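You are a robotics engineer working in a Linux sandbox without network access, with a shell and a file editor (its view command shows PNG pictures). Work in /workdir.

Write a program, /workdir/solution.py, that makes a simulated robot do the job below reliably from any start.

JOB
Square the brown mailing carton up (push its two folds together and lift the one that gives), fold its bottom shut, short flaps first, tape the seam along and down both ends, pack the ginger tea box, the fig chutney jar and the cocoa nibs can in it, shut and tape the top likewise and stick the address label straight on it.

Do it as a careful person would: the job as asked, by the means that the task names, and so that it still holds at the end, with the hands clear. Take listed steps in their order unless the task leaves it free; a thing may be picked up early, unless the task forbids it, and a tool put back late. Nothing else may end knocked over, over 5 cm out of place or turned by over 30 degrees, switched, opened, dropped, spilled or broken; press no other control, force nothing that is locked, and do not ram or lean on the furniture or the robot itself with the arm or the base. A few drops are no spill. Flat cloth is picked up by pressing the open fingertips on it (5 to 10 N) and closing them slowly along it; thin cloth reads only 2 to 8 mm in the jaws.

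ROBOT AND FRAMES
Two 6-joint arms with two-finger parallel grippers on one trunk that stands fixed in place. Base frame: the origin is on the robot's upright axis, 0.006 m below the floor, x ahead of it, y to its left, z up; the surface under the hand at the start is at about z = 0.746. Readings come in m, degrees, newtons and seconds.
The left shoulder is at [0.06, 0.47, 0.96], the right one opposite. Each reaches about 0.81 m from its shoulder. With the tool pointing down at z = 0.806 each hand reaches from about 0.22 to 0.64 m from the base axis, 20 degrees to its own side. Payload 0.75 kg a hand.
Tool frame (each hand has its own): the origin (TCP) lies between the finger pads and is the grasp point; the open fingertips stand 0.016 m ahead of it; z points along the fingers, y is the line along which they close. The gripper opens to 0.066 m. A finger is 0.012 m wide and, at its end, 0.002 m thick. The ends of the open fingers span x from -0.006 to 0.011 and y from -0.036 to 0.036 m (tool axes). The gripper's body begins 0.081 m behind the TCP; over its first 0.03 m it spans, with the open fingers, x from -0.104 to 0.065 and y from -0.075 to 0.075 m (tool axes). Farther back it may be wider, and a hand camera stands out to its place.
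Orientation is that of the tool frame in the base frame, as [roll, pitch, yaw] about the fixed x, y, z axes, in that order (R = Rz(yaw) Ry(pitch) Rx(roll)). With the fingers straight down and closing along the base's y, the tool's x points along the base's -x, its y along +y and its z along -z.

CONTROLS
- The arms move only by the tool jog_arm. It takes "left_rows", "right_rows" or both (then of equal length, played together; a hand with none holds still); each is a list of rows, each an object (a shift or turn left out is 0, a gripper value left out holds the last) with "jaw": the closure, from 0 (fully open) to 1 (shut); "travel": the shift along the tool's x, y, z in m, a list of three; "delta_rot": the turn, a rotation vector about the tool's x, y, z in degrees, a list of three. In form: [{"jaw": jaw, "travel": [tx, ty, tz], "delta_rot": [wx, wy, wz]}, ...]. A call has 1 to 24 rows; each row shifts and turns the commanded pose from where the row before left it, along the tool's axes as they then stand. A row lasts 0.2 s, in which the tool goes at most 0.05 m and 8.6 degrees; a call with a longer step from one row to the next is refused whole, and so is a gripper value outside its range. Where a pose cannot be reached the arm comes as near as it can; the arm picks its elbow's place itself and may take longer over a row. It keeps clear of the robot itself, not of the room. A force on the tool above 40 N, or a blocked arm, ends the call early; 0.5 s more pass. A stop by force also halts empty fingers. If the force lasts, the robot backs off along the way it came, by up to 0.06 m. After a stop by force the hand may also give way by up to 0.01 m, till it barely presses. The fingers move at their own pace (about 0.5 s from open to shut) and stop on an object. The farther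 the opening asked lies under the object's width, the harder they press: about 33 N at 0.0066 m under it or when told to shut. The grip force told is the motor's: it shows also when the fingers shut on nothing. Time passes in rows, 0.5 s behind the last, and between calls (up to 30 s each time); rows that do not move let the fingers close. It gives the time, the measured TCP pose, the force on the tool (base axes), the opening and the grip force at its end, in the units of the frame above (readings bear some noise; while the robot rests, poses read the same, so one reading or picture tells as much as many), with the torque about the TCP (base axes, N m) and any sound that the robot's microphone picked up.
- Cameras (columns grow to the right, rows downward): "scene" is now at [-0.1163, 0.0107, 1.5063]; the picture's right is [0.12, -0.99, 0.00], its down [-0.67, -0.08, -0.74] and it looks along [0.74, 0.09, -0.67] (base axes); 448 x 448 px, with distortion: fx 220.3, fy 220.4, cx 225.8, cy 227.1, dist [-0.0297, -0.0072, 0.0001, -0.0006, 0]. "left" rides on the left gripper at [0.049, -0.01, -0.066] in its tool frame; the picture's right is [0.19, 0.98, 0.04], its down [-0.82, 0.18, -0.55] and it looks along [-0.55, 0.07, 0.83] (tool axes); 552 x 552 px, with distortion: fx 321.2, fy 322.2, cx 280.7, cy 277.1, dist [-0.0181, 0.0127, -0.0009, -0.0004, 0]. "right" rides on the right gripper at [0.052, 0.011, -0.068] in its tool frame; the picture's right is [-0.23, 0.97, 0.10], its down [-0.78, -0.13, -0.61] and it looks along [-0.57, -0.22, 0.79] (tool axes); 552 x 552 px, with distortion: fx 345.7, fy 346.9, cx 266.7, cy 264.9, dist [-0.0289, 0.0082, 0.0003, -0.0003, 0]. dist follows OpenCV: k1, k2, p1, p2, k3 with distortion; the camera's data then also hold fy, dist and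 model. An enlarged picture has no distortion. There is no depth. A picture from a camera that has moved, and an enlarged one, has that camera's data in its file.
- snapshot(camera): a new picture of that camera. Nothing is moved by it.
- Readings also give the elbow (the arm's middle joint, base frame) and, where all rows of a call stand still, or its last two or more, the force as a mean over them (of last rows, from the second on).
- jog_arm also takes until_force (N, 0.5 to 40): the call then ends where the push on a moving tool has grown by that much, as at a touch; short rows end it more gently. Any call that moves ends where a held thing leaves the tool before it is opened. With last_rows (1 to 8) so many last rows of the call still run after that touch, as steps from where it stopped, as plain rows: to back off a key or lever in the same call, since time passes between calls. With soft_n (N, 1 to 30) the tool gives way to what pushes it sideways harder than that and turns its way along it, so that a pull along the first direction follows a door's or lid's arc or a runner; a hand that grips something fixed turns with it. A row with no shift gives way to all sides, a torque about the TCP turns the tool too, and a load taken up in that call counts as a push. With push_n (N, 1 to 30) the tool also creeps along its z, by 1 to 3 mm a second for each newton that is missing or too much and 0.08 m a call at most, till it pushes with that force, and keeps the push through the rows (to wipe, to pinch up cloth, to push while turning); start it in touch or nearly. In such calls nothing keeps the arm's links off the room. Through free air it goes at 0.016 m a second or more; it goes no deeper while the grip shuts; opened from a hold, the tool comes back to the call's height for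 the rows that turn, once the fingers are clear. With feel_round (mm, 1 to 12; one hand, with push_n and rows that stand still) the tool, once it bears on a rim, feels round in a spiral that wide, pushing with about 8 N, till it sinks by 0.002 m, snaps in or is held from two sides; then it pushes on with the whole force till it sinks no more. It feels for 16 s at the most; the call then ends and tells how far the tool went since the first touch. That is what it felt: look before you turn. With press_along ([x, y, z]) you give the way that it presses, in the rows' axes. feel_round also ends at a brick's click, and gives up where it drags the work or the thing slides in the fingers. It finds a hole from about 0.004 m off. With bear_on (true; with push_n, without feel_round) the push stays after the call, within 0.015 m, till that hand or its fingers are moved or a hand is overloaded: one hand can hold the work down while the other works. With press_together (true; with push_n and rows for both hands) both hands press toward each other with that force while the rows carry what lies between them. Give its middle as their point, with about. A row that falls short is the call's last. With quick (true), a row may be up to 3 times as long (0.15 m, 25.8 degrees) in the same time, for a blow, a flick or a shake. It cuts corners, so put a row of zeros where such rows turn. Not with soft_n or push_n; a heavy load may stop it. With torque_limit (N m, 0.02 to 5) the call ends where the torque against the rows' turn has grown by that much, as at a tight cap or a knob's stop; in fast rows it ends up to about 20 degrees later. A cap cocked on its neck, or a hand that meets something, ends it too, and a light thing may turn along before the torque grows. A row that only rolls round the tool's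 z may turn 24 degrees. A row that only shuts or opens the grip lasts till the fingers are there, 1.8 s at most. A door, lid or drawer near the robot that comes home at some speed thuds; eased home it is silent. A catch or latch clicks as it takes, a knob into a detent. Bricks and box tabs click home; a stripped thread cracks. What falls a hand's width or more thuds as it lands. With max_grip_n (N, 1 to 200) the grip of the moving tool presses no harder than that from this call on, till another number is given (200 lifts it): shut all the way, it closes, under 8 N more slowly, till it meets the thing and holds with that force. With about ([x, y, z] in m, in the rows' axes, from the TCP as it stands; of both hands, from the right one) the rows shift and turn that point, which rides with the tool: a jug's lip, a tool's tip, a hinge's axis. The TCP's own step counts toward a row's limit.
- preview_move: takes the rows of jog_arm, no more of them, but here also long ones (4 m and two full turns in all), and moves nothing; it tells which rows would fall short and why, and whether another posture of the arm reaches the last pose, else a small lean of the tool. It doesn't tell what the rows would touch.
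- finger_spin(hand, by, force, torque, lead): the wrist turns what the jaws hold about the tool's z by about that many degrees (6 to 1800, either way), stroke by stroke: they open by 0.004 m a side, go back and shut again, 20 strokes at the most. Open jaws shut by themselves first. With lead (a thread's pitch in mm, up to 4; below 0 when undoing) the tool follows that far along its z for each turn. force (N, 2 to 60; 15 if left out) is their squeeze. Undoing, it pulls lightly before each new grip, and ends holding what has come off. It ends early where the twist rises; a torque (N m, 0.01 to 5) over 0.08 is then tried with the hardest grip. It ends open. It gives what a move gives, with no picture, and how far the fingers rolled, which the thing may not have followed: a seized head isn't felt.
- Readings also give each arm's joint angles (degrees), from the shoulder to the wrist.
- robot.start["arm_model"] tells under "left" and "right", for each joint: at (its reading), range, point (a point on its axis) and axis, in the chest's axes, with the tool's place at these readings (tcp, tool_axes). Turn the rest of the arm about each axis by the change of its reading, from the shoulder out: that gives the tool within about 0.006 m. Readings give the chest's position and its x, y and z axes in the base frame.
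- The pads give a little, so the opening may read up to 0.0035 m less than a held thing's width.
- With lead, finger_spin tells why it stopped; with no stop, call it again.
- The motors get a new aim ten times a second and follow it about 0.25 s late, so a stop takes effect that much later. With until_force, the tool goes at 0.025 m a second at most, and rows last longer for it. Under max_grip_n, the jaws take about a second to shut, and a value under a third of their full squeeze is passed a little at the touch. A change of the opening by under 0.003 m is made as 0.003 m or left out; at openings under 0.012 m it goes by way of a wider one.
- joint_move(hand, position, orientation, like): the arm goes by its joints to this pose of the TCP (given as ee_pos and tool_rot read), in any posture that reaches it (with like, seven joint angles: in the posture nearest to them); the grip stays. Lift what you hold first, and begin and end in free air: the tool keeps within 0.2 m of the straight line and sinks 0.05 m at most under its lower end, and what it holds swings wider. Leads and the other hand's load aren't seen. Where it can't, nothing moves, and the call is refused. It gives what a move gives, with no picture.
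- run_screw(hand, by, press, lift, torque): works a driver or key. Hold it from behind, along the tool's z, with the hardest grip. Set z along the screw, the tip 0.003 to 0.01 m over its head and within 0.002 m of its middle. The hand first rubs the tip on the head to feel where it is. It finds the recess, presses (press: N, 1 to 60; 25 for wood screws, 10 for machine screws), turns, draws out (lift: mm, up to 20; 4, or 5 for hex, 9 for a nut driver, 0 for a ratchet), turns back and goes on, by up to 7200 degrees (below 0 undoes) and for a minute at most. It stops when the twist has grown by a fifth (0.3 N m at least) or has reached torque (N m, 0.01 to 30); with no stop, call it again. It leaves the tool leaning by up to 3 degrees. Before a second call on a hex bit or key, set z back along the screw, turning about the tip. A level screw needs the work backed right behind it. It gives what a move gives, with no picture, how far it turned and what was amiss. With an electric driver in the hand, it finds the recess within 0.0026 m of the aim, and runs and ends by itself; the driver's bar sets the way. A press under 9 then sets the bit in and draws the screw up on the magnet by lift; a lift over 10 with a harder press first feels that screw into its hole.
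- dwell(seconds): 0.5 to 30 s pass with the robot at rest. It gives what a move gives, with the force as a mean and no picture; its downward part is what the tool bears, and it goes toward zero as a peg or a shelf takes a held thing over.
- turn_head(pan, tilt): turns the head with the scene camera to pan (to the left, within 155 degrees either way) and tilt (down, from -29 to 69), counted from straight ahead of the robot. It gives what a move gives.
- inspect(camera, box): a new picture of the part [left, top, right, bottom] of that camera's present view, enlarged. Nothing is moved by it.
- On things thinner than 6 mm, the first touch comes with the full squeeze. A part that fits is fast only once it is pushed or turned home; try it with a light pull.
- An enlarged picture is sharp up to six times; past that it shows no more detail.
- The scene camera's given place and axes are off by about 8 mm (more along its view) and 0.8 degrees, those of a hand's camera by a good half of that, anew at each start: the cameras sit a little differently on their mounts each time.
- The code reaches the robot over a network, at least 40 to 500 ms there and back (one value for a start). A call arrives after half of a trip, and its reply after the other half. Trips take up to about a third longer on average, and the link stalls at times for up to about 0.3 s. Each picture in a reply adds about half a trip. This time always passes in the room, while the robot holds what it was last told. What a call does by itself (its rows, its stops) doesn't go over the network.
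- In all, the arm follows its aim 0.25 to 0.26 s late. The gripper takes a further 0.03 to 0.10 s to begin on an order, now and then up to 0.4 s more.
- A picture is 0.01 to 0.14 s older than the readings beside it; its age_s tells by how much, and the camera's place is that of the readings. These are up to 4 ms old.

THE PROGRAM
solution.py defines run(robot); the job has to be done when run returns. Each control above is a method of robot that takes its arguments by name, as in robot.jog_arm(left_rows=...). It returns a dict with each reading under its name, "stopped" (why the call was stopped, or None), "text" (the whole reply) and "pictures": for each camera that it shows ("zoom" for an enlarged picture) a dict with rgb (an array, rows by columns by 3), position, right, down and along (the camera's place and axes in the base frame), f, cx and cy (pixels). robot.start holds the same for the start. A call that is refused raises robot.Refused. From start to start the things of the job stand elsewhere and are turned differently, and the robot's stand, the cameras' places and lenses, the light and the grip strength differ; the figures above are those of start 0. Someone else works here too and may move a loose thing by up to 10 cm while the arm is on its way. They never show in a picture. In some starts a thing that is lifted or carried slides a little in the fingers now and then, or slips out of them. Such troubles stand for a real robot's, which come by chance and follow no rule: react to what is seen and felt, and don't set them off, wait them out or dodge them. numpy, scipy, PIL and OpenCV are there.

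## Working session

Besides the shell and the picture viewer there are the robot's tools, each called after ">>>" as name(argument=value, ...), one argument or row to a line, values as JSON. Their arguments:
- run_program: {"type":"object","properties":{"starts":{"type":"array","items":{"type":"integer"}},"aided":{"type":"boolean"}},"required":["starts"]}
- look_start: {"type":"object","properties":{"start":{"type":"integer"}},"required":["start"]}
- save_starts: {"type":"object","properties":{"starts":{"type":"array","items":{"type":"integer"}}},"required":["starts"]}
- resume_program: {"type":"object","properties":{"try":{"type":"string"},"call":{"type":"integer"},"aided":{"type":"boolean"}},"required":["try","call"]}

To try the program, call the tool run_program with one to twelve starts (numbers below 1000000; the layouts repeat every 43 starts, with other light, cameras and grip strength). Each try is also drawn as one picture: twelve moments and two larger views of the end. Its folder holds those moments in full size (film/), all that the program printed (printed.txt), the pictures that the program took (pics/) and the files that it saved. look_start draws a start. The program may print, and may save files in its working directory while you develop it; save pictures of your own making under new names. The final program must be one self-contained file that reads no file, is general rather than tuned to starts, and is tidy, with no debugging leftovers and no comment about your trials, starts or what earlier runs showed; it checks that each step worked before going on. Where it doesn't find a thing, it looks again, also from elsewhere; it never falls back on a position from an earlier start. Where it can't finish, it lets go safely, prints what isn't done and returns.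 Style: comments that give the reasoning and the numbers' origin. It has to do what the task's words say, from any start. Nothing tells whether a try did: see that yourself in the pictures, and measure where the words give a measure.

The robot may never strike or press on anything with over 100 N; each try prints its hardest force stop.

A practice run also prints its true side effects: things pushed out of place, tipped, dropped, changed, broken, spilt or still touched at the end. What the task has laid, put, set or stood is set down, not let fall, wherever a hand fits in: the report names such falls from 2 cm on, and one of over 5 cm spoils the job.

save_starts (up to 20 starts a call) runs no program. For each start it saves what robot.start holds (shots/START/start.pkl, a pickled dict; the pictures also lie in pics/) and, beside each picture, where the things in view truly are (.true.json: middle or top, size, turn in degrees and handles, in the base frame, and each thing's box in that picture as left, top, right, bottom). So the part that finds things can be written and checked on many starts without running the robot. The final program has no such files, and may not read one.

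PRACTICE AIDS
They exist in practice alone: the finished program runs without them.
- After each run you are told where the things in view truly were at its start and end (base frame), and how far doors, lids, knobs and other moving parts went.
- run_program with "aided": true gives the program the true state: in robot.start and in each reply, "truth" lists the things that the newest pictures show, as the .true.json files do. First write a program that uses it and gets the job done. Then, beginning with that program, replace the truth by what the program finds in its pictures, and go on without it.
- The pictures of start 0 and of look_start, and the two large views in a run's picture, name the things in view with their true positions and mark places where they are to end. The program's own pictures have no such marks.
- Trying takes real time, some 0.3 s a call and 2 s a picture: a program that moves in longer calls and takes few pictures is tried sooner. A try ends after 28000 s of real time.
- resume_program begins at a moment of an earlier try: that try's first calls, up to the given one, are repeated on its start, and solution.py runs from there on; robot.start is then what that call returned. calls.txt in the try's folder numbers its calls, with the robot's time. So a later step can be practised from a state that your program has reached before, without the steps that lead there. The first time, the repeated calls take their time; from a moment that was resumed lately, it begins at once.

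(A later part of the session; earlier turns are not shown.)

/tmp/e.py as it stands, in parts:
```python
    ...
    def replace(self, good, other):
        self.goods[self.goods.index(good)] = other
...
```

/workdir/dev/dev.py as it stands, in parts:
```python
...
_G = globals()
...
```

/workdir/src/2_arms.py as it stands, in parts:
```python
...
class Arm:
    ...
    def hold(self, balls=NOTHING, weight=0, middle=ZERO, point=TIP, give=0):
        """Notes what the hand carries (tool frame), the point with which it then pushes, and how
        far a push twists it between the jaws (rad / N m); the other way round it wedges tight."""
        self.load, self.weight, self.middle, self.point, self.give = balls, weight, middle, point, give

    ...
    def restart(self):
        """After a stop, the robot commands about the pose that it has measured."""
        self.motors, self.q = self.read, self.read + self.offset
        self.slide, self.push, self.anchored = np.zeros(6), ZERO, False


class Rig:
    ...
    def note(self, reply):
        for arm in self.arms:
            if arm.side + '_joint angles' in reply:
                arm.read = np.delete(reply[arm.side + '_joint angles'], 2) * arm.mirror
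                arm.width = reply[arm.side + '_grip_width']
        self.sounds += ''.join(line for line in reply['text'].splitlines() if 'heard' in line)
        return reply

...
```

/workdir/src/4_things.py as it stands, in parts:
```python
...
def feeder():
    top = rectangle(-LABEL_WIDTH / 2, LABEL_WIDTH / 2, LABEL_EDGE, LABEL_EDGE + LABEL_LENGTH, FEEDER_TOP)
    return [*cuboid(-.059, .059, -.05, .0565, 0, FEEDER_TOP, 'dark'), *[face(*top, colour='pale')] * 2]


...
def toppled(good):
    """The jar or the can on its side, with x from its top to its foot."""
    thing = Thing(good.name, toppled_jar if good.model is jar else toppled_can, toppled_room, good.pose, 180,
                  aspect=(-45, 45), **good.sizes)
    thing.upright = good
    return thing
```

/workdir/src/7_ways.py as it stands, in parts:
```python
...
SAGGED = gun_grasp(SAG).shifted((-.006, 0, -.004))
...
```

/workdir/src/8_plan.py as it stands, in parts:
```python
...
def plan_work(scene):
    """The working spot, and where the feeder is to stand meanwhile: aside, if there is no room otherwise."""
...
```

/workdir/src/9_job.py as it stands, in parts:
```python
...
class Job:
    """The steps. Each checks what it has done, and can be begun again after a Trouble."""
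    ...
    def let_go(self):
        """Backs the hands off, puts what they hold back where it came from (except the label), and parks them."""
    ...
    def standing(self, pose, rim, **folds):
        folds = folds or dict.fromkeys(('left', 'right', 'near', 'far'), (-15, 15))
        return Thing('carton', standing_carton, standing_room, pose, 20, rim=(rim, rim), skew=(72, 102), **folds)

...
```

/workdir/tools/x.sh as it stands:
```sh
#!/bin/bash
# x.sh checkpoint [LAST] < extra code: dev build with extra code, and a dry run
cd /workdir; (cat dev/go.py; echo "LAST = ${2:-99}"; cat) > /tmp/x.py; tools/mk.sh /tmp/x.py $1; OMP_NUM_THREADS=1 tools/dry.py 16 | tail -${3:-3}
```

```bash
cd /workdir && cat src/2_arms.py src/4_things.py
```

```text
# -------------------------------------------------------------------------------------- arms

# The chain of the arm model: the upper arm is cranked, and the three wrist axes meet in a point.
UPPER_ARM, CRANK, FOREARM, HAND = .3058, 11.24, .3, .1998
JOINT_LOW = vec(-175, -104, 2, -175, -105, -175)
JOINT_HIGH = vec(175, 70, 160, 175, 126, 175)
# How the soft joints lag behind their motors' aim: stiffness (N m / rad), the angle that
# friction holds back, and per m of lever of the arm's own weight, the droop and further friction.
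STIFFNESS = vec(150, 265, 227, 78, 37, 10)
FRICTION = vec(.19, .25, .46, .24, .26, .2)
DROOP, DRAG = vec(0, 2, 1.25, 5, 3, 0), vec(0, 1.4, 0, 0, 0, 0)

# The fingers end in an edge along the tool's x: its middle, and its corners on the hand's slim
# and bulky sides. Then the back of a shut finger, 0.02 m from its end.
TIP, HEEL, TOE = vec(.003, 0, .016), vec(.009, 0, .016), vec(-.003, 0, .016)
KNUCKLE = vec(.005, .011, -.004)
WIDE, AMPLE = .066, .02
NOTHING = np.zeros((0, 4))
# The hand as balls (x, y, z, radius): the rail, the camera, the housing on the bulky side with
# its bracket, the motor. Then one finger, with y counted outwards from its pad.
HAND_BALLS = np.array([(.002, y, -.086, .027) for y in (-.055, -.028, 0, .028, .055)] + [
    (.052, 0, -.08, .022), (-.09, 0, -.118, .035), (-.045, 0, -.12, .025),
    (0, 0, -.125, .036), (0, 0, -.165, .04), (0, 0, -.2, .045)])
FINGER_BALLS = np.array([(.003, .002, .011, .005), (.003, .005, -.004, .01),
                         (.003, .009, -.025, .016), (.002, .01, -.052, .026)])
# The robot's own plate with the foot of each arm on it, and then the mast of its head.
BASE = [block(Pose(), (-.2, -.61, .75), (.182, .61, .835))] + [
    block(Pose((.06, y, .8)), (-half, -half, 0), (half, half, height))
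    for y in (.47, -.47) for half, height in ((.075, .12), (.055, .19))]
BODY = BASE + [block(Pose(), (-.3, -.1, .8), (-.02, .1, 1.65))]


class Arm:
    """One arm: its kinematics, its bulk and what its motors were last told."""

    def __init__(self, side):
        self.side = side
        sign = 1 if side == 'left' else -1
        self.mirror = vec(-sign, 1, 1, -sign, 1, -sign)
        self.told = Pose((.06, .47 * sign, .96))
        self.read = np.zeros(6)         # the last readings
        self.motors = np.zeros(6)       # the angles that the motors aim at
        self.anchored = False           # whether these are known for sure
        self.q = np.zeros(6)            # the true angles that this is meant to give
        self.slide = np.zeros(6)        # which way each joint last moved, -1 to 1
        self.push = ZERO
        self.width = WIDE               # the jaws' opening as read
        self.correct()
        self.hold()

    def correct(self, offset=0, foot=Pose(), seat=Pose()):
        """Notes the true angles less the readings, and how the arm and its camera truly sit."""
        self.offset, self.shoulder, self.seat = offset, self.told @ foot, seat

    def hold(self, balls=NOTHING, weight=0, middle=ZERO, point=TIP, give=0):
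        """Notes what the hand carries (tool frame), the point with which it then pushes, and how
        far a push twists it between the jaws (rad / N m); the other way round it wedges tight."""
        self.load, self.weight, self.middle, self.point, self.give = balls, weight, middle, point, give

    def links(self, q):
        """Elbow, wrist, the tool's axes and the six joint axes, for one posture or many."""
        waist = self.shoulder.R @ turn('z', q[..., 0])
        elbow = self.shoulder.p + waist @ turn('y', q[..., 1] + CRANK) @ Z * UPPER_ARM
        fore = waist @ turn('y', q[..., 1] + q[..., 2]) @ turn('z', q[..., 3])
        R = fore @ turn('y', q[..., 4]) @ turn('z', q[..., 5])
        axes = np.stack([waist @ Z, waist @ Y, waist @ Y, fore @ Z, fore @ Y, R @ Z], -2)
        return elbow, elbow + fore @ Z * FOREARM, R, axes

    def pose_at(self, q):
        _, wrist, R, _ = self.links(q)
        return Pose(wrist + R @ Z * HAND, R)

    @property
    def aim(self):
        """Where the hand is meant to be."""
        return self.pose_at(self.q).shifted(ZERO, self.push)

    @property
    def pose(self):
        """Where the hand is."""
        return self.pose_at(self.read + self.offset)

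    @property
    def height(self):
        """Of the point with which it pushes."""
        return (self.pose @ self.point)[2]

    def as_told(self, q):
        """The pose that the robot itself takes these angles to give."""
        return self.told @ self.shoulder.inverse() @ self.pose_at(q)

    def camera(self, told, read):
        """Where the hand's camera truly was, from its told place at these readings."""
        return self.pose_at(read + self.offset) @ self.as_told(read).inverse() @ told @ self.seat

    def travel_left(self, q):
        motors = q - self.offset
        return np.minimum(motors - JOINT_LOW, JOINT_HIGH - motors).min(-1)

    def solve(self, poses, bend):
        """The postures along a way, elbow up and with the wrist bent to the side `bend` (1 or -1).
        With them, how far the way keeps from a stretched arm, a joint's end and a straight wrist
        (where two joints whirl), on the scale of a clearance: 2 mm for a degree."""
        R = self.shoulder.R.T @ np.array([pose.R for pose in poses])
        x, y, z = (self.shoulder.inverse() @ np.array([pose.p for pose in poses]) - R[..., 2] * HAND).T
        span = np.sqrt(x * x + y * y + z * z)
        slope, waist = atan2(np.hypot(x, y), z), atan2(y, x)
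        upper, lower = (np.degrees(np.arccos(np.clip((a * a + span * span - b * b) / (2 * a * span), -1, 1)))
                        for a, b in ((UPPER_ARM, FOREARM), (FOREARM, UPPER_ARM)))
        W = turn('y', -slope - lower) @ turn('z', -waist) @ R
        q = np.column_stack([waist, slope - upper - CRANK, upper + lower + CRANK,
                             atan2(bend * W[:, 1, 2], bend * W[:, 0, 2]),
                             bend * atan2(np.hypot(W[:, 0, 2], W[:, 1, 2]), W[:, 2, 2]),
                             atan2(bend * W[:, 2, 1], -bend * W[:, 2, 0])])
        leap = np.abs(np.diff(q, axis=0)).max(initial=0)
        angle = min(self.travel_left(q).min() - 2, .7 * (np.abs(q[:, 4]).min() - 4), 130 - leap)
        return q, min(.002 * angle, .595 - span.max())

    def balls(self, q, width=None, load=None):
        """Middles and radii of the balls round the load, fingers, hand, forearm and upper arm."""
        elbow, wrist, R, _ = self.links(np.atleast_2d(q))
        finger = FINGER_BALLS + vec(0, (self.width if width is None else width) / 2, 0, 0)
        hand = np.vstack([self.load if load is None else load,
                          finger, finger * vec(1, -1, 1, 1), HAND_BALLS])
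        along = np.linspace(.2, 1, 5)[:, None]
        middles = [wrist[:, None] + (hand[:, :3] + Z * HAND) @ R.transpose(0, 2, 1),
                   wrist[:, None] + (elbow - wrist)[:, None] * along,
                   elbow[:, None] + (self.shoulder.p - elbow)[:, None] * along[:3]]
        return np.concatenate(middles, 1), np.r_[hand[:, 3], np.full(8, .045)]

    def clearance(self, q, blocks, other=None, **bulk):
        """For each posture, the gap to the blocks, to the other arm and to its own links."""
        middles, radii = self.balls(q, **bulk)
        # The last eleven balls are the wrist and the links: four adjoin the hand, and one the foot.
        gap = (distance_to(blocks, middles) - radii)[:, :-1].min(1)
        pairs = [(middles[:, :-11], radii[:-11], middles[:, -7:], radii[-7:] - .01)]
        if other:
            pairs.append((middles, radii, *other.balls(other.q)))
        for a, ra, b, rb in pairs:
            apart = np.sqrt(((a[:, :, None] - b[:, None]) ** 2).sum(-1)) - ra[:, None] - rb
            gap = np.minimum(gap, apart.min((1, 2)))
        return gap

    def choose(self, ways, blocks, other=None, enough=AMPLE, **bulk):
        """Of several ways (lists of poses) the first with enough to spare in reach and room, or else
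        the one with the most: its margin, the way and its postures."""
        best = None
        for way in ways:
            options = [self.solve(way, bend) for bend in (1, -1)]
            for path, margin in sorted(options, key=lambda option: np.abs(option[0][0] - self.q).max()):
                if best is None or margin > best.margin:
                    margin = min(margin, self.clearance(path, blocks, other, **bulk).min(), AMPLE)
                    if best is None or margin > best.margin:
                        best = SimpleNamespace(margin=margin, way=way, path=path)
            if best.margin >= enough:
                break
        return best

    def lag(self, q, push):
        """By how much the joints rest short of their motors' aim."""
        elbow, wrist, R, axes = self.links(q)
        origins = np.array([self.shoulder.p, self.shoulder.p, elbow, wrist, wrist, wrist])
        pushing, bearing = (np.cross(axes, wrist + R @ (Z * HAND + point) - origins) @ force
                            for point, force in ((self.point, push), (self.middle, Z * self.weight)))
        flex = (pushing + bearing) / STIFFNESS + vec(0, 0, 0, 0, 0, self.give * max(pushing[5], 0))
        lever = (np.outer([1.6, 1.6, 0, 0, 0, 0], elbow - self.shoulder.p)
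                 + np.outer([1.2, 1.2, 1.2, 0, 0, 0], wrist - elbow) + R @ Z * .05)
        lever = np.cross(axes, lever) @ Z
        return np.degrees(flex) + DROOP * lever + (FRICTION + DRAG * abs(lever)) * self.slide

    def felt(self, direction):
        """The push that way, by the lag of the last joint: it is the softest, with the least friction."""
        free, pushing = (self.lag(self.q, push)[5] for push in (ZERO, direction))
        return (self.motors[5] - self.read[5] - free) / (pushing - free)

    def lead(self, q, push):
        """Notes the next posture and gives the motors' aim that makes up for the joints' lag."""
        # Friction takes its full value within a tenth of a degree.
        self.slide = np.clip(self.slide + 10 * (q - self.q), -1, 1)
        self.q, self.push = q, push
        return q - self.offset + self.lag(q, push)

    def row(self, motors):
        """The jog_arm row that takes the commanded pose on to these angles."""
        step = self.pose_at(self.motors).inverse() @ self.pose_at(motors)
        self.motors = motors
        return {'travel': step.p.tolist(), 'delta_rot': twist_of(step.R).tolist()}

    def rows_between(self, a, b):
        """How many rows a step takes, a little under jog_arm's 0.05 m and 8.6 degrees each."""
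        step = self.pose_at(a).inverse() @ self.pose_at(b)
        return max(norm(step.p) / .045, norm(twist_of(step.R)) / 7.8, np.abs(b - a).max() / 9)

    def restart(self):
        """After a stop, the robot commands about the pose that it has measured."""
        self.motors, self.q = self.read, self.read + self.offset
        self.slide, self.push, self.anchored = np.zeros(6), ZERO, False


class Rig:
    """Moves the two arms."""

    def __init__(self, robot):
        self.robot = robot
        self.arms = self.left, self.right = Arm('left'), Arm('right')
        self.sounds = ''
        self.dice = np.random.default_rng(0)
        self.note(robot.start)
        for arm in self.arms:
            arm.restart()

    def other(self, arm):
        return self.right if arm is self.left else self.left

    def note(self, reply):
        for arm in self.arms:
            if arm.side + '_joint angles' in reply:
                arm.read = np.delete(reply[arm.side + '_joint angles'], 2) * arm.mirror
                arm.width = reply[arm.side + '_grip_width']
        self.sounds += ''.join(line for line in reply['text'].splitlines() if 'heard' in line)
        return reply

    def call(self, control, **arguments):
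        try:
            return self.note(getattr(self.robot, control)(**arguments))
        except self.robot.Refused as refusal:
            raise Trouble(f'{control} was refused: {refusal}') from None

    def anchor(self, arm):
        """Rows are relative; a joint_move on the spot makes the commanded pose a known one.
        Close by the other arm it is refused, and has to wait."""
        motors = arm.read + arm.lag(arm.read + arm.offset, ZERO)
        pose, q = arm.as_told(motors), arm.read + arm.offset
        with contextlib.suppress(Trouble):
            self.call('joint_move', hand=arm.side, position=pose.p.tolist(),
                      orientation=Rotation.from_matrix(pose.R).as_euler('xyz', degrees=True).tolist(),
                      like=np.insert(motors * arm.mirror, 2, 0).tolist())
            arm.motors, arm.q, arm.push, arm.anchored = motors, q, ZERO, True

    def play(self, paths, width=None, **options):
        """Plays {arm: [(posture, push), ...]} together, an entry a row where the limits allow."""
        rows = {arm: [] for arm in paths}
        for entries in zip(*paths.values()):
            legs = [(arm, arm.motors, arm.lead(*entry)) for arm, entry in zip(paths, entries)]
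            parts = 1 + int(max(arm.rows_between(a, b) for arm, a, b in legs))
            for arm, a, b in legs:
                rows[arm] += [arm.row(a + (b - a) * (k + 1) / parts) for k in range(parts)]
        if width is not None:
            for arm in paths:
                rows[arm][0]['jaw'] = float(np.clip(1 - width / WIDE, 0, 1))
        for first in range(0, max(map(len, rows.values())), 24):
            reply = self.call('jog_arm', **options,
                              **{arm.side + '_rows': rows[arm][first:first + 24] for arm in paths})
            if reply['stopped']:
                for arm in paths:
                    arm.restart()
                raise Trouble(f'a move was stopped: {reply["stopped"]}')
            if 'out of reach' in reply['text']:
                break
        if 'out of reach' in reply['text'] or any(np.abs(arm.read - arm.motors).max() > 25 for arm in paths):
            for arm in paths:
                arm.restart()
                self.anchor(arm)
            raise Astray('an arm could not follow its way')

    def trace(self, ways, step=.02, width=None):
        """Takes {arm: [pose, ...]} along straight lines, in step; `step` is the way per row."""
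        lines = {arm: [arm.aim] for arm in ways}
        for poses in zip(*ways.values()):
            legs = [(lines[arm][-1], pose) for arm, pose in zip(ways, poses)]
            # A turn counts like the way of a point 0.15 m out; a push grows by 3 N a row at most.
            count = 1 + int(max(max(norm(b.p - a.p) / step, norm(b.push - a.push) / 3,
                                    norm(twist_of(a.R.T @ b.R)) / min(6, 380 * step))
                                for a, b in legs))
            for arm, (a, b) in zip(ways, legs):
                lines[arm] += a.toward(b, np.arange(1, count + 1) / count)
        paths = {}
        for arm, line in lines.items():
            path, margin = arm.solve(line, np.sign(arm.q[4]))
            if margin < -.006:
                raise Trouble(f'the {arm.side} arm cannot reach along its way')
            paths[arm] = [(q, pose.push) for q, pose in zip(path, line)][1:]
        self.play(paths, width)

    def go(self, arm, *poses, **how):
        self.trace({arm: poses}, **how)

    def both(self, pairs, **how):
        self.trace(dict(zip(self.arms, zip(*pairs))), **how)

    def jaws(self, arm, width, force=200):
        self.play({arm: [(arm.q, arm.push)]}, width, max_grip_n=force)

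    def ease(self, arm):
        """Stops making up for the elbow's friction: on a stretched arm it reads as half of the 40 N that end a move."""
        arm.slide[2] = 0
        self.play({arm: [(arm.q, arm.push)]})

    def route(self, arm, goal, blocks):
        """A clear path by the joints: straight, or else by way of one raised posture near each end."""
        def line(a, b):
            return np.linspace(a, b, 2 + int(np.abs((b - a) * vec(2, 2, 2, 1, 1, 1)).max() / 5))

        def gaps(path):
            return arm.clearance(path, blocks, self.other(arm))

        # Keep 2.5 cm off everything; near an end that is closer, no closer than that end.
        ends = np.array([arm.q, goal])
        end_gaps = gaps(ends) - .003

        def clear(a, b):
            path = line(a, b)
            from_ends = np.abs(path[:, None] - ends).max(-1)
            return (gaps(path) > np.minimum(.025, (end_gaps + .0007 * from_ends).min(1))).all()

        if clear(*ends):
            return list(ends)
        exits = [[end] for end in ends]
        for spread in (6, 12, 20, 30, 45):
            for end, found in zip(ends, exits):
                for _ in range(10):
                    via = end + spread * (self.dice.normal(size=6) * vec(1, .5, .7, 1, 1, 1)
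                                          - vec(0, 1, 0, 0, 0, 0))
                    if arm.travel_left(via) > 5 and via[2] > 25 and via[1] > -50 and clear(end, via):
                        found.append(via)
            ways = sorted(([arm.q, a, b, goal] for a, b in itertools.product(*exits)),
                          key=lambda way: norm(np.diff(way, axis=0), axis=1).sum())
            for way in ways[:20] + ways[20::1 + len(ways) // 40]:
                if clear(way[1], way[2]):
                    return way
        raise Trouble(f'the {arm.side} arm finds no clear way')

    def travel(self, arm, goal, blocks, width=None, tries=3):
        """Takes the arm to a posture through free air, easing in and out; slower with a load."""
        if len(arm.load) and width is not None:
            raise Trouble(f'the {arm.side} hand is not free')
        if not arm.anchored:
            self.anchor(arm)
        corners = self.route(arm, goal, blocks)
        fine = np.vstack([np.linspace(a, b, 8) for a, b in zip(corners, corners[1:])])
        length = np.cumsum([0] + [arm.rows_between(a, b) for a, b in zip(fine, fine[1:])])
        time = np.linspace(0, 1, 3 + int(length[-1] * (2.2 if len(arm.load) else 1.4)))[1:]
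        done = (time - np.sin(2 * np.pi * time) / 20) * length[-1]
        path = np.column_stack([ramp(done, length, joint) for joint in fine.T])
        try:
            self.play({arm: [(q, ZERO) for q in path]}, width)
        except Astray:
            # Where the wrist passes through straight, the robot may lose track; go on from there.
            if tries == 1:
                raise
            self.travel(arm, goal, blocks, width, tries - 1)
# -------------------------------------------------------------------------------- the things

# The carton. Its frame lies on the table under its middle, with x along the long walls, from
# the left hand to the right one, and y away from the robot. While it is flat or lies open on
# its side, that is the middle of the long wall that it rests on.
LENGTH, WIDTH, WALL, FLAP, CARD = .2208, .1503, .101, .075, .0035
END, SIDE, TUBE = LENGTH / 2, WIDTH / 2, WALL / 2 + FLAP
FLAT = 2        # the angle at which its short walls lie while it is flat
# Its rim, the height of the upper short flaps' creases, when it stands on its open top flaps
# and when it stands on its shut bottom. The long flaps' creases lie one thickness higher.
BOTTOM_UP, UPRIGHT = TUBE + WALL / 2 - CARD, WALL - CARD
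# The tape gun, lying on its side: x from the handle to the nose, z up from the tape's middle.
GUN_HALF = .029
ROLL, ROLL_RADIUS = vec(.04, .0095, 0), .053
ROLLER, ROLLER_RADIUS = vec(.1415, -.0505, 0), .012
HANDLE = vec(-.042, -.017, -.006)       # where it is gripped, close behind the roll
IN_JAWS = Pose(HANDLE, turn('x', -90))  # z from jaw to jaw: it can only slide in x, y and yaw
# The label lies on the feeder's top and juts out at its -y side.
FEEDER_TOP, LABEL_WIDTH, LABEL_LENGTH, LABEL_EDGE = .075, .076, .114, -.083
TABLE_HALF = .6


def face(*corners, colour=None):
    return colour, [*corners, corners[0]]


def line(*corners, colour=None):
    return colour, corners


def rectangle(x0, x1, y0, y1, z):
    return [(x0, y0, z), (x1, y0, z), (x1, y1, z), (x0, y1, z)]


def circle(x, y, z, radius, angles=range(0, 360, 20)):
    return [(x + radius * cos(angle), y + radius * sin(angle), z) for angle in angles]


def walls(x0, x1, y0, y1, z0, z1):
    low, high = rectangle(x0, x1, y0, y1, z0), rectangle(x0, x1, y0, y1, z1)
    return [face(low[k - 1], low[k], high[k], high[k - 1]) for k in range(4)]


def cuboid(x0, x1, y0, y1, z0, z1, colour=None):
    return [face(*rectangle(x0, x1, y0, y1, z1), colour=colour), *walls(x0, x1, y0, y1, z0, z1)]


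def flat_carton(skew=FLAT):
    """The upper layer: a short wall at the angle `skew` and a long one, with slots between their flaps."""
    crease, top, short = WIDTH * cos(skew) - END, .0078 + WIDTH * sin(skew), TUBE - CARD
    fold = crease + LENGTH
    return [line(*[(x, y * side, z) for x, y, z in corners]) for side in (1, -1) for corners in (
        [(-END, 0, .007), (-END, WALL / 2, .007), (CARD - END, WALL / 2, .008), (CARD - END, short, .008),
         (crease - CARD, short, top), (crease - CARD, WALL / 2, top)],
        [(crease + CARD, WALL / 2, top), (crease + CARD, TUBE, top), (fold - CARD, TUBE, top),
         (fold - CARD, WALL / 2, top), (fold, WALL / 2, top), (fold, 0, top)])]


def lying_carton(skew, near):
    """On a long wall, with the short walls raised to the angle `skew`; its near end is at y = near."""
    shift, top = WIDTH * cos(skew), WIDTH * sin(skew) + CARD
    left, right = shift - END, shift + END
    return [line((left, near, top), (-END, near, 0), (END, near, 0), (right, near, top)),
            face(*rectangle(left, right, near, TUBE, top)),
            face((-END, near, 0), (left, near, top), (left, TUBE, top), (-END, TUBE, 0))]


def skewed(lines, skew):
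    return [line(*[(x + y * cos(skew), y, z) for x, y, z in corners]) for _, corners in lines]


def standing_carton(rim, skew, **folds):
    """`folds` tells by how much each of the upper flaps in view is folded in."""
    def flap(angle, out, half, height, yaw):
        tip = out - FLAP * sin(angle), height + FLAP * cos(angle)
        return line(*[(x * cos(yaw) - y * sin(yaw), x * sin(yaw) + y * cos(yaw), z) for y, x, z in (
            (-half, out, height), (-half, *tip), (half, *tip), (half, out, height))])

    short, long = (END, SIDE - CARD, rim), (SIDE, END - CARD, rim + CARD)
    creases = {'left': (*short, 180), 'right': (*short, 0), 'near': (*long, -90), 'far': (*long, 90)}
    return skewed([line((-END, SIDE, rim), (-END, SIDE, 0), (-END, -SIDE, 0), (END, -SIDE, 0), (END, -SIDE, rim)),
                   line((-END, -SIDE, 0), (-END, -SIDE, rim)),
                   *[flap(angle, *creases[name]) for name, angle in folds.items()]], skew)


def taped_carton(rim, skew):
    """With both edges of the tape, along the top and down the end that the scene camera sees."""
    end, side, top = END + CARD / 2, SIDE + CARD / 2, rim + 2 * CARD
    return skewed([line((-end, side, top), (-end, side, 0), (-end, -side, 0), (end, -side, 0), (end, -side, top)),
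                   line((-end, -side, 0), *rectangle(-end, end, -side, side, top), (-end, -side, top)),
                   *[line((-end, y, top - .035), (-end, y, top), (end, y, top)) for y in (-.024, .024)]], skew)


def tape_gun():
    return [face(*circle(*ROLL[:2], .025, ROLL_RADIUS)),
            face(*circle(*ROLL[:2], .025, .037), colour='red'),
            # The small roller tells most about the turn when the handle is hidden: it counts twice.
            *[face(*circle(*ROLLER[:2], GUN_HALF, ROLLER_RADIUS), colour='black')] * 2,
            *cuboid(-.1535, -.022, -.028, -.006, -.02, .012)]


def held_gun(flex=0):
    """The gun in the frame IN_JAWS; the fingers let it give sideways by the angle `flex`."""
    return [face(*[(x + z * sin(flex), y, z - x * sin(flex)) for x, y, z in IN_JAWS.inverse() @ np.array(corners[1:])],
                 colour=colour) for colour, corners in tape_gun()]


def label():
    return [face(*rectangle(-LABEL_LENGTH / 2, LABEL_LENGTH / 2, -LABEL_WIDTH / 2, LABEL_WIDTH / 2, 0), colour='pale')]


def feeder():
    top = rectangle(-LABEL_WIDTH / 2, LABEL_WIDTH / 2, LABEL_EDGE, LABEL_EDGE + LABEL_LENGTH, FEEDER_TOP)
    return [*cuboid(-.059, .059, -.05, .0565, 0, FEEDER_TOP, 'dark'), *[face(*top, colour='pale')] * 2]


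def leaflet():
    return [face((0, .212, 0), (0, -.212, 0), (.151, -.212, .263), (.151, .212, .263), colour='pale')]


def table_sides():
    return [line((-.25, y, 0), (.3, y, 0)) for y in (-TABLE_HALF, TABLE_HALF)]


def tea_box(length, width, height):
    return cuboid(-length / 2, length / 2, -width / 2, width / 2, 0, height, 'orange')


def round_body(radius, height):
    """The sides and the rounded foot of an upright cylinder, seen from its -x side."""
    return line((0, radius, height), *circle(0, 0, .0045, radius, range(90, 271, 20)), (0, -radius, height))


def jar(width, height):
    return [face(*circle(0, 0, height, .42 * width), colour='yellow'), round_body(width / 2, .65 * height)]


def can(width, height):
    return [face(*circle(0, 0, height, width / 2), colour='pale'), round_body(width / 2, height)]


def lying_barrel(x0, x1, radius, axis, aspect, colour=None):
    """Both ends of a cylinder along x, and the half of it that is seen from `aspect` degrees beside the upright."""
    def ring(x, angles):
        return [(x, radius * sin(aspect + angle), axis + radius * cos(aspect + angle)) for angle in angles]

    whole, half = range(0, 360, 20), range(-90, 91, 20)
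    return [face(*ring(x0, whole)), face(*ring(x1, whole[::-1])),
            line(*ring(x1, half), *ring(x0, half[::-1]), *ring(x1, half[:1]), colour=colour)]


def toppled_can(width, height, aspect):
    return lying_barrel(-height / 2, height / 2, width / 2, width / 2, aspect)


def toppled_jar(width, height, aspect):
    return (lying_barrel(-height / 2, -.3 * height, .42 * width, width / 2, aspect, 'yellow')[::2]
            + lying_barrel(-.15 * height, height / 2 - .002, width / 2, width / 2, aspect)[1:])


class Thing:
    """Something on the table: its model, the room that it takes (a function of what was seen),
    how far it may be turned (None if it is round), the ranges of its sizes, and how it was last
    seen or is expected."""

    upright = None      # of a toppled jar or can: the Thing that it is when it stands

    def __init__(self, name, model, room, pose, turned, **sizes):
        self.name, self.model, self.room, self.turned, self.sizes = name, model, room, turned, sizes
        self.seen = SimpleNamespace(pose=pose, **{size: np.mean(span) for size, span in sizes.items()})

    @property
    def pose(self):
        return self.seen.pose

    def blocks(self, pose=None):
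        return [((pose or self.pose) @ middle, half) for middle, half in self.room(self.seen)]


def flat_room(seen):
    return [block(Pose(), (-END, -TUBE, 0), (END + WIDTH, TUBE, .008 + WIDTH * sin(getattr(seen, 'skew', FLAT))))]


def lying_room(seen):
    shift = WIDTH * cos(seen.skew)
    return [block(Pose(), (min(shift, 0) - END, seen.near, 0), (max(shift, 0) + END, TUBE, WIDTH + CARD))]


def standing_room(seen):
    top = seen.rim + 2 * CARD + FLAP * cos(min(seen.near, seen.far))
    return [block(Pose(), (-END, -SIDE, 0), (END, SIDE, top))]


def taped_room(seen):
    return [block(Pose(), (-END, -SIDE, 0), (END, SIDE, seen.rim + 2 * CARD))]


def gun_room(_):
    return [block(Pose(), (-.154, -.03, -.029), (-.01, .03, .013)),
            block(Pose(), (-.014, -.045, -.029), (.094, .063, .029)),
            block(Pose(), (.09, -.063, -.029), (.154, 0, .029))]


def feeder_room(_):
    return [block(Pose(), (-.06, -.052, 0), (.06, .058, FEEDER_TOP)),
            block(Pose(), (-.04, LABEL_EDGE, .07), (.04, 0, FEEDER_TOP))]


def leaflet_room(_):
    return [block(Pose(R=turn('y', 30)), (0, -.212, 0), (.15, .212, .305))]


def goods_room(seen):
    length = getattr(seen, 'length', seen.width)
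    return [block(Pose(), (-length / 2, -seen.width / 2, 0), (length / 2, seen.width / 2, seen.height))]


def toppled_room(seen):
    return [block(Pose(), (-seen.height / 2, -seen.width / 2, 0), (seen.height / 2, seen.width / 2, seen.width))]


def toppled(good):
    """The jar or the can on its side, with x from its top to its foot."""
    thing = Thing(good.name, toppled_jar if good.model is jar else toppled_can, toppled_room, good.pose, 180,
                  aspect=(-45, 45), **good.sizes)
    thing.upright = good
    return thing
```

```bash
cd /workdir && cat dev/dev.py tools/mk.sh; grep -n "def toppled_grasps" -B22 -A25 src/7_ways.py
```

```text
# ======================================================================== development only
import pickle, time, io, base64, sys, types
np.set_printoptions(precision=4, suppress=True, linewidth=170)
_G = globals()
class _P(pickle.Pickler):
    def persistent_id(s, o):
        if isinstance(o, Spy): return ('robot',)
        if isinstance(o, (type, types.FunctionType)) and _G.get(o.__name__) is o and o.__module__ == Pose.__module__: return ('g', o.__name__)
def dumps(o):
    f = io.BytesIO(); _P(f, 4).dump(o); return f.getvalue()
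def loads(b, robot=None):
    class U(pickle.Unpickler):
        def persistent_load(s, i): return robot if i[0] == 'robot' else _G[i[1]]
    return U(io.BytesIO(b)).load()
class Spy:
    """counts calls, keeps the truth"""
    def __init__(s, robot, n=0):
        s._r, s.n, s.start, s.Refused, s.T, s.t, s.last = robot, n, robot.start, robot.Refused, {}, 0, robot.start
        s.see(robot.start)
    def see(s, r):
        s.t = r.get('t', s.t)
        if 'left_ee_pos' in r: s.last = r
        for t in r.get('truth') or []: s.T[t['name'].replace('brown mailing ', '').replace('carton ', '')] = dict(t, n=s.n)
        for l in r['text'].split('\n'):
            if 'reach' in l or l and not l.startswith(('left', 'right', 'chest', 'head', 't:', 'taken', 'stops so')) and 'times; it has' not in l: print('   TXT', s.n, l[:160])
        return r
    def __getattr__(s, k):
        if k.startswith('__'): raise AttributeError(k)
        def f(**kw):
            try: r = getattr(s._r, k)(**kw)
            except s.Refused as e: print('   REFUSED', s.n, k, str(e)[:150]); raise
            s.n += 1
            return s.see(r)
        return f
LOG = []; Arm.give = 0; Arm.anchored = True
_play = Rig.play
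def _logged_play(s, paths, *a, **k):
    try: return _play(s, paths, *a, **k)
    finally:
        for arm in paths: LOG.append((s.robot.n, arm.side, arm.motors, arm.read, arm.slide, arm.push, arm.q - arm.offset, arm.weight, s.robot.last.get(arm.side + '_force')))
Rig.play = _logged_play
def drawn(o, view):
    im = view.rgb.copy(); m = view.hidden > 0; im[m] = im[m] * .75 + np.uint8([0, 0, 50]); px = view.project(o.corners(o.best, view.camera.p)[1])[0]
    for _, closed, a, b in o.lines:
        p = px[a:b + 1]; d = np.diff(p, axis=0)
        if not closed or (p[:-1, 1] * d[:, 0] - p[:-1, 0] * d[:, 1]).sum() > 0: cv2.polylines(im, [np.int32(np.clip(p, -2000, 2000) * 16)], False, (0, 255, 0), 1, cv2.LINE_AA, 4)
    return im
def truth_of(T, name):
    """true (place, yaw, sizes) of a thing as the models count them"""
    if name == 'carton':
        y = T['inside']['yaw']; return T['back wall']['centre'] - heading(y) * .1503, y, None
    if name == 'tape gun': t = T['red tape gun']; return t['centre'], t['yaw'], None
    if name == 'label feeder': t = T['address label']; return t['centre'] + .026 * heading(t['yaw'] + 90), t['yaw'], None
    if name == 'leaflet': t = T['leaflet']; return t['centre'] - heading(t['yaw'] + 90) * .092, t['yaw'] + 90, None
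    t = T[name]; return t['centre'], t['yaw'], t['size']
SHOTS = []
def shot(job, name, centre, half=.16, models=()):
    """a scene zoom with models [(pose, lines)] drawn on it"""
    v = job.scene.zoom(centre + half * .7 * lattice(*[(-1, 1)] * 3)); im = v.rgb.copy()
    for pose, lines in models:
        for _, l in lines: cv2.polylines(im, [np.int32(np.clip(v.project(pose @ np.array(l, float)), -2000, 2000) * 16)], False, (0, 255, 0), 1, cv2.LINE_AA, 4)
    cv2.imwrite('s%03d_%s.jpg' % (job.rig.robot.n, name), im[..., ::-1])
    SHOTS.append((job.rig.robot.n, name, v, job.left.pose, job.right.pose, dict(job.rig.robot.T))); open('shots.pkl', 'wb').write(dumps(SHOTS)); return v
def hshot(job, arm, name, target, directions, dist=.22, half=.09):
    """a hand camera's enlarged picture of a point, from one of the (yaw, tilt) directions"""
    ways = [[Pose(target - dist * (tool(y, t + 33) @ Z) - tool(y, t) @ vec(.05, 0, -.067), tool(y, t))] for y, t in directions] + [[Pose(target - dist * (tool(y, t + 33) @ Z) - tool(y, t + 66, 180) @ vec(.05, 0, -.067), tool(y, t + 66, 180))] for y, t in directions]
    if directions: job.enter(arm, ways)
    v = job.scene.hand_view(arm); c = v.project(target) * 520 / len(v.rgb) + 16; h = min(250, max(46, half * v.scale(target))); c = np.clip(c, h, 552 - h)
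    im = job.rig.call('inspect', camera=arm.side, box=np.int32([*c - h, *c + h]).tolist())['pictures']['zoom']['rgb']; cv2.imwrite('s%03d_%s.jpg' % (job.rig.robot.n, name), im[..., ::-1])
def ck(job, k, name='x'): open('ck%02d%s_%d.pkl' % (k, name, job.rig.robot.n), 'wb').write(dumps((job, job.rig.robot.n, job.rig.robot.T, k)))
def mm(v): return np.round(1000 * np.asarray(v)).astype(int)
def gun_truth(job):
    T = job.rig.robot.T; F = job.scene.carton.pose; G = job.right.pose @ job.grasp.inverse(); t = T['red tape gun']
    c = G.inverse() @ vec(*t['centre']); h = G.inverse() @ vec(*t['handles'][0]) - vec(-.094, -.018, 0); r = c + (c - h) * 1.5 * vec(0, 1, 1)
    d = F.R.T @ G.R @ (vec(.094, 0, 0) + c - h)
    return 'h%s slope %.0f side %.0f roller %s wall %s' % (mm(h), atan2(-d[2], d[0]), atan2(d[1], .094), mm(F.inverse() @ (G @ (ROLLER + r))), mm(F.inverse() @ vec(*T['left wall']['centre']))[:2])
def watch(job, rows=8):
    """splits the moves and tells how the carton truly lies after each part"""
    call = Rig.call; F = job.scene.carton.pose; R = job.rig.robot
    def c(s, control, **k):
        if control != 'jog_arm': return call(s, control, **k)
        keys = [n for n in k if n.endswith('_rows')]
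        for i in range(0, len(k[keys[0]]), rows):
            r = call(s, control, **{**k, **{n: k[n][i:i + rows] for n in keys}})
            if r['stopped']: break
            cv2.imwrite('w%03d.jpg' % (R.n + 1), job.scene.zoom(F @ lattice((-.16, .16), (-.1, .1), (.03, .25))).rgb[..., ::-1]); T = R.T
            mid = (vec(*T['carton']['centre']) + T['back wall']['centre']) / 2 if T['back wall']['n'] == R.n else vec(*T['carton']['centre']) + heading(T['carton']['yaw'] + 90) * .0765
            print(R.n, *['%s%s' % (a.side[0], mm(F.inverse() @ (a.pose @ a.point))) for a in job.rig.arms if a.side + '_rows' in keys], 'box', mm(F.inverse() @ mid)[:2], round(T['carton']['yaw'] - F.yaw), T['carton']['tilt'],
                  ' '.join('%s=%.0f' % (''.join(w[0] for w in n.split()), t['now']) for n, t in sorted(T.items()) if 'now' in t and t['n'] == R.n and abs(t['now']) > 3 and n not in ('back wall', 'right wall')), ''.join(l[6:] for l in r['text'].splitlines() if 'heard' in l))
        return r
    Rig.call = c
#!/bin/bash
# mk.sh [dev script] [checkpoint]: builds solution.py; without arguments the final program
cd /workdir; python3 - "$@" <<'P'
import sys,glob,base64,zlib
s='\n\n'.join(open(f).read().strip('\n')+'\n' for f in sorted(glob.glob('src/*.py')))
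if len(sys.argv)>1:
    s+=open('dev/dev.py').read()
    if len(sys.argv)>2: s+="\nSTATE=%r\n"%base64.b64encode(zlib.compress(open(sys.argv[2],'rb').read())).decode()
    s+=open(sys.argv[1]).read()
open('solution.py','w').write(s)
P
python3 -m py_compile solution.py
tools/names.py
262-
263-
264-def goods_grasps(thing, tilt, along=0):
265-    """In the article's frame: the jaws across its width. Close by something tall the hand may
266-    also have to lean sideways; the jaws then tip the box into line."""
267-    grasps = [Pose(Z * (thing.seen.height - PACKING[thing.name].depth) + heading(yaw) * along, tool(yaw, tilt))
268-              for yaw in range(0, 360, 180 if thing.turned else 30)]
269-    return grasps + [touching(grasp @ TIP, turn('x', lean) @ grasp.R)
270-                     for lean in (10, -10) for grasp in grasps if thing.turned]
271-
272-
273-def as_held(thing, grasp):
274-    """The grasp once the article is lifted, with its frame turned so that the hand points along x."""
275-    if thing.turned:
276-        grasp = touching(grasp @ TIP, turn('x', -atan2(grasp.R[1, 2], -grasp.R[2, 2])) @ grasp.R)
277-    return Pose(R=turn('z', atan2(grasp.R[0, 1], grasp.R[1, 1]))) @ grasp
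278-
279-
280-def packing_grasps(thing):
281-    return goods_grasps(thing, PACKING[thing.name].tilt, PACKING[thing.name].along)
282-
283-
284:def toppled_grasps(thing, tilt, yaws=(0, 180)):
285-    return [Pose(Z * thing.seen.width / 2, tool(yaw, tilt)) for yaw in yaws]
286-
287-
288-def descents(grasps):
289-    """Ways down to the grasps. At first the hand nods about its wrist, for its camera to see the whole article."""
290-    nod = Pose(-HAND * Z, turn('y', 8)) @ Pose(HAND * Z)
291-    return [[above(grasp @ Pose(-.05 * Z) @ nod, .06), above(grasp, .06), grasp] for grasp in grasps]
292-
293-
294-def packing(name, grasp):
295-    """Past the flaps' edges in the middle of the opening, and then aside and down to its place."""
296-    place = PACKING[name]
297-    return [standing((place.x * share, place.y * share, z), place.yaw) @ grasp
298-            for share, z in ((.3, .205), (.3, .16), (1, .115), (1, 2 * CARD))]
```

```bash
cd /workdir && cat > /tmp/extra1.py <<'E'
VERBOSE=False
def before(job, robot):
    fresh = Job.__new__(Job)
    for k, v in dict(attempt=0, gun_home=None, feeder_home=None, grasp=SAGGED, notches=0, sealed=None, pinch=None, way_back=None, work=None).items(): setattr(job, k, v)
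    sc = job.scene
    job.feeder_home, job.work = sc.feeder.pose, plan_work(sc)
    sc.goods[0].seen.pose = standing((.617, -.6, sc.table), -13)
    if not _G.get('DRY'):
        robot.n = 88
        job.rig.note(robot.start)
        for a in job.rig.arms: a.restart()
        job.left.hold(np.array([[0, 0, 0, .02]]), 1)
        job.let_go()
    else:
        j = sc.goods[2]; t = toppled(j); t.seen.pose = standing((.526, .118, sc.table), -144); sc.replace(j, t)
E
tools/x.sh runs/108_start133/ck01_68.pkl 1 30 < /tmp/extra1.py; tail -30 /tmp/dry/16/log.txt | cut -c1-200
```

```text
Stopped in 1 square the carton up
== dry 16: 0 calls, 0 pics, sim 0 s, cpu 7 s
== 10 fold the top shut n=230 t=640
  241 enter left 0.010 #0 [-52.  51.  41. -25.  45. -56.] ['<genexpr>', 'enter_carton']
== 11 tape the top n=250 t=708
  259 gauge: roller moved [0 0 0] lean 36 | grip None true h[337 136  67] slope -9 side 38 roller [ 309   92 -107] wall [-98 123]
  261 enter right 0.010 #0 [ 30. -29. 134. 134. -32.  38.] ['<lambda>', 'lay_strip']
  266 rolled [94  5 85] harder 0 h[292 179  77] slope 0 side 39 roller [ 374  115 -108] wall [-98 123] w22.0
  269 rolled [ 51  -5 114] harder 0 h[351 208  67] slope 3 side 39 roller [ 388  110 -110] wall [-98 123] w22.0
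  271 rolled [ 14  -5 113] harder 0 h[363 242  65] slope 4 side 39 roller [ 392  110 -109] wall [-98 123] w22.0
  272 enter left 0.007 #2 [-46.  57.  59. -92.  53.  42.] ['lay_strip', 'enter_carton']
  277 rolled [-25  -5 110] harder 0 h[388 271  62] slope 6 side 39 roller [ 401  111 -107] wall [-98 123] w22.0
  279 rolled [-62  -7 107] harder 0 h[420 294  58] slope 7 side 39 roller [ 410  110 -104] wall [-98 123] w22.0
  281 rolled [-99  -8 103] harder 0 h[455 315  53] slope 9 side 39 roller [ 418  111 -101] wall [-98 123] w22.0
  283 rolled [-136   -8  100] harder 0 h[489 335  51] slope 10 side 39 roller [424 111 -98] wall [-98 123] w22.0
      at h[631 110  92] slope 17 side 38 roller [468 104 -72] wall [-98 123]
  289 felt 9.0
      at h[618 128  92] slope 17 side 38 roller [468 103 -72] wall [-98 123]
  291 felt 9.0
      at h[608 144  92] slope 17 side 38 roller [469 103 -72] wall [-98 123]
  293 felt 9.0
  299 gauge: roller moved [0 0 0] lean 36 | grip None true h[343 133  67] slope -9 side 38 roller [ 310   92 -108] wall [-98 123]
  307 taped down 0.020
== 12 stick the label on n=307 t=845
  314 enter left 0.009 #0 [ -65.   41.   72. -106.   11.   20.] ['label', 'enter_carton']
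  320 look feeder q0.00 (0.564 0.143 -70) moved [0 0]  err [ 2 -1] 0 
  334 look label q1.00 (0.331 -0.227 -76) moved [0 0]  true [0.537, 0.135, 0.812] -70.0 [0.811, 0.813]
The end
  spot (0.412 -0.126 -97) 0.013 ['gin', 'fig'] 2s
  spot (0.380 -0.207 -72) 0.003 ['gin'] 3s
== 1 square the carton up n=68 t=0
Stopped in 1 square the carton up
```

```bash
cd /workdir && cat tools/lab.py; cat tools/dry.py
```

```text
import sys,time,pickle; sys.path.insert(0,'/workdir/tools'); import dry
globals().update({k:v for k,v in dry.load().items() if k[:2]!='__' and k!='print'})
ALL='16 2 43 44 89 90 91 92 93 51 9 96 97 55'.split()
def cal(st):
    z,p,R,off=pickle.load(open(f'/tmp/cal{st}.pkl','rb')); return z,Pose(p,R)
def zoom(D,fix,P,r):
    w=View(D['scene'],fix); u,v=w.project(P); h=w.focal*r/((P-w.camera.p)@w.camera.R[:,2]); return View(dry.synth(D,[u-h,v-h,u+h,v+h]),fix)
def sheet(ims,cols,size=None,out='/tmp/m.png'):
    ims=[cv2.resize(i,(size,size),interpolation=cv2.INTER_AREA) if size else i for i in ims]; ims+=[0*ims[0]]*(-len(ims)%cols)
    cv2.imwrite(out,np.vstack([np.hstack(ims[i:i+cols]) for i in range(0,len(ims),cols)])[...,::-1])
def plane(view,F,half,n=448,tick=.02):
    a=np.linspace(-half,half,n); G=np.stack([*np.meshgrid(a,-a),np.zeros((n,n))],-1)
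    im=cv2.remap(view.rgb,view.project(F@G).astype(np.float32),None,1)
    for x in np.arange(-20,21)*tick:
        for y in np.arange(-20,21)*tick: cv2.circle(im,(round((x+half)/2/half*(n-1)),round((half-y)/2/half*(n-1))),3 if x==y==0 else 1,(0,255,0),-1)
    return im
def why(a,way,blocks=None,other=None,**bulk):
    out=[]
    for bend in(1,-1):
        q,m=a.solve(way,bend); span=norm(a.links(q)[1]-a.shoulder.p,axis=1); mo=q-a.offset; tl=np.minimum(mo-JOINT_LOW,JOINT_HIGH-mo); i,j=np.unravel_index(tl.argmin(),tl.shape); c=a.clearance(q,BODY if blocks is None else blocks,other,**bulk)
        out.append((min(m,c.min()),f'bend{bend:+d} span {span.max():.3f}@{span.argmax()} joint{j+1} left {tl.min():.0f}@{i} q5 {np.abs(q[:,4]).min():.0f}@{np.abs(q[:,4]).argmin()} leap {np.abs(np.diff(q,axis=0)).max(initial=0):.0f} clear {c.min():.3f}@{c.argmin()}'))
    return max(out)[1]
import glob,json,re
def view_at(R,n,seat=None):
    calls=[int(l.split()[0]) for l in open(R+'/calls.txt') if l.split()[-1]=='inspect']; f=sorted(glob.glob(R+'/pics/*_zoom.png'),key=lambda f:int(f.split('/')[-1].split('_')[0]))
    assert len(calls)==len(f),(len(calls),len(f)); f=f[calls.index(n)]; d=json.load(open(f[:-3]+'json')); d['rgb']=cv2.imread(f)[...,::-1].copy(); v=View(d)
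    if seat: v.camera=v.camera@seat
    return v
def job_of(R,k=1): return loads(open(glob.glob(R+'/ck%02d_*'%k)[0],'rb').read(),None)[0]
#!/usr/bin/env python3
# dry run of solution.py against a kinematic stub: dry.py [start ...]
import sys,pickle,json,numpy as np,os,glob,cv2,time
from scipy.spatial.transform import Rotation as Ro
def load(path='/workdir/solution.py'):
    G={'__name__':'solution'}; exec(compile(open(path).read(),path,'exec'),G); G['DRY']=True; return G
def survey(st):
    f=sorted(glob.glob(f'/workdir/runs/*_start{st}/survey.pkl')); return pickle.load(open(f[-1],'rb')) if f else None
def axes(p): return np.column_stack([p['right'],p['down'],p['along']])
def Kof(p): return np.array([[p['f'],0,p['cx']],[0,p['f'],p['cy']],[0,0,1]])
class Stub:
    class Refused(Exception): pass
    def __init__(s,G,st):
        s.st=st; s.G=G; s.start=S=pickle.load(open(f'/workdir/shots/{st}/start.pkl','rb')); s.D=survey(st)
        s.truth=list(s.D['T0'].values()) if s.D else json.load(open(f'/workdir/shots/{st}/pics/000_scene.true.json'))['things']
        S['truth']=s.truth
        s.arm={h:G['Arm'](h) for h in('left','right')}; s.t=0; s.pics=0; s.calls=0
        s.q={h:np.delete(S[h+'_joint angles'],2)*a.mirror for h,a in s.arm.items()}; s.w={h:.066 for h in s.arm}
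        s.cmd={h:a.pose_at(s.q[h]) for h,a in s.arm.items()}
    def reply(s,**k):
        s.calls+=1; s.t+=.3; r=dict(text='taken heard rip snap',stopped=None,t=round(s.t,1),**k)
        for h,a in s.arm.items():
            q=s.q[h]-a.lag(s.q[h],np.zeros(3)); r[h+'_joint angles']=np.insert(q*a.mirror,2,0).tolist(); r[h+'_grip_width']=s.w[h]; r[h+'_ee_pos']=a.pose_at(q).p.tolist(); r[h+'_force']=[0,0,0]
        return r
    def set(s,h,pose,like):
        a=s.arm[h]; S=[a.solve([pose],b)[0][0] for b in(1,-1)]; s.cmd[h]=pose
        s.q[h]=min(S,key=lambda q:np.abs(q-like).max())
        if np.linalg.norm(a.pose_at(s.q[h]).p-pose.p)>.001: print('STUB out of reach',h,pose.p)
    def joint_move(s,hand,position,orientation,like):
        json.dumps([position,orientation,like]); s.t+=1
        s.set(hand,s.G['Pose'](position,Ro.from_euler('xyz',orientation,degrees=True).as_matrix()),np.delete(like,2)*s.arm[hand].mirror); return s.reply()
    def jog_arm(s,**kw):
        json.dumps(kw); n=set()
        for h in s.arm:
            for r in kw.get(h+'_rows',[]):
                n.add(len(kw[h+'_rows'])); t,w=np.array(r.get('travel',[0,0,0.])),np.array(r.get('delta_rot',[0,0,0.]))
                if np.linalg.norm(t)>.05 or np.linalg.norm(w)>8.6: raise s.Refused('row too long')
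                s.set(h,s.cmd[h]@s.G['Pose'](t,s.G['twist'](w)),s.q[h])
                if 'jaw' in r: s.w[h]=.066*(1-r['jaw'])
        assert len(n)==1 and 1<=max(n)<=24; s.t+=.2*max(n)+.5; return s.reply()
    def dwell(s,seconds): s.t+=seconds; return s.reply()
    def turn_head(s,pan,tilt): return s.reply()
    def snapshot(s,camera):
        s.pics+=1; return s.reply(pictures={camera:s.D['scene'] if s.D and camera=='scene' else s.start['pictures'][camera]},truth=s.truth)
    def inspect(s,camera,box):
        json.dumps(box); s.pics+=1
        if not s.D: return s.reply(pictures={'zoom':s.start['pictures']['scene']},truth=s.truth)
        if camera!='scene':
            h,q,p=min((e for e in s.D['hand'] if e[0]==camera),key=lambda e:np.abs(e[1]-s.q[camera]).max())
            r=s.reply(pictures={'zoom':p},truth=s.truth)
            if np.abs(q-s.q[camera]).max()<8: r[h+'_joint angles']=np.insert(q*s.arm[h].mirror,2,0).tolist()
            return r
        return s.reply(pictures={'zoom':synth(s.D,box)},truth=s.truth)
def synth(D,box):
    c=D['scene']; l,t,r,b=box; k=448/max(r-l,b-t)
    p=dict(position=c['position'],right=c['right'],down=c['down'],along=c['along'],f=c['f']*k,cx=(c['cx']+.5-l)*k-.5,cy=(c['cy']+.5-t)*k-.5)
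    out=np.zeros((448,448,3),np.uint8)
    for q in [c]+D['over']+D['tiles']:
        H=Kof(p)@axes(p).T@axes(q)@np.linalg.inv(Kof(q)); k=q['f']/p['f']
        im=cv2.GaussianBlur(q['rgb'],(0,0),.45*k) if k>1.5 else q['rgb']
        m=cv2.warpPerspective(np.pad(np.ones((444,444),np.uint8),2),H,(448,448),flags=cv2.INTER_NEAREST)>0
        if m.any(): out[m]=cv2.warpPerspective(im,H,(448,448),flags=cv2.INTER_CUBIC)[m]
    return dict(p,rgb=out)
if __name__=='__main__':
    os.makedirs('/tmp/dry',exist_ok=True); os.chdir('/tmp/dry')
    for st in sys.argv[1:] or ['16']:
        os.makedirs('/tmp/dry/'+st,exist_ok=True); os.chdir('/tmp/dry/'+st); G=load(); R=Stub(G,st); t=time.time(); G['run'](R); print(f'== dry {st}: {R.calls} calls, {R.pics} pics, sim {R.t:.0f} s, cpu {time.time()-t:.0f} s',flush=True)
```

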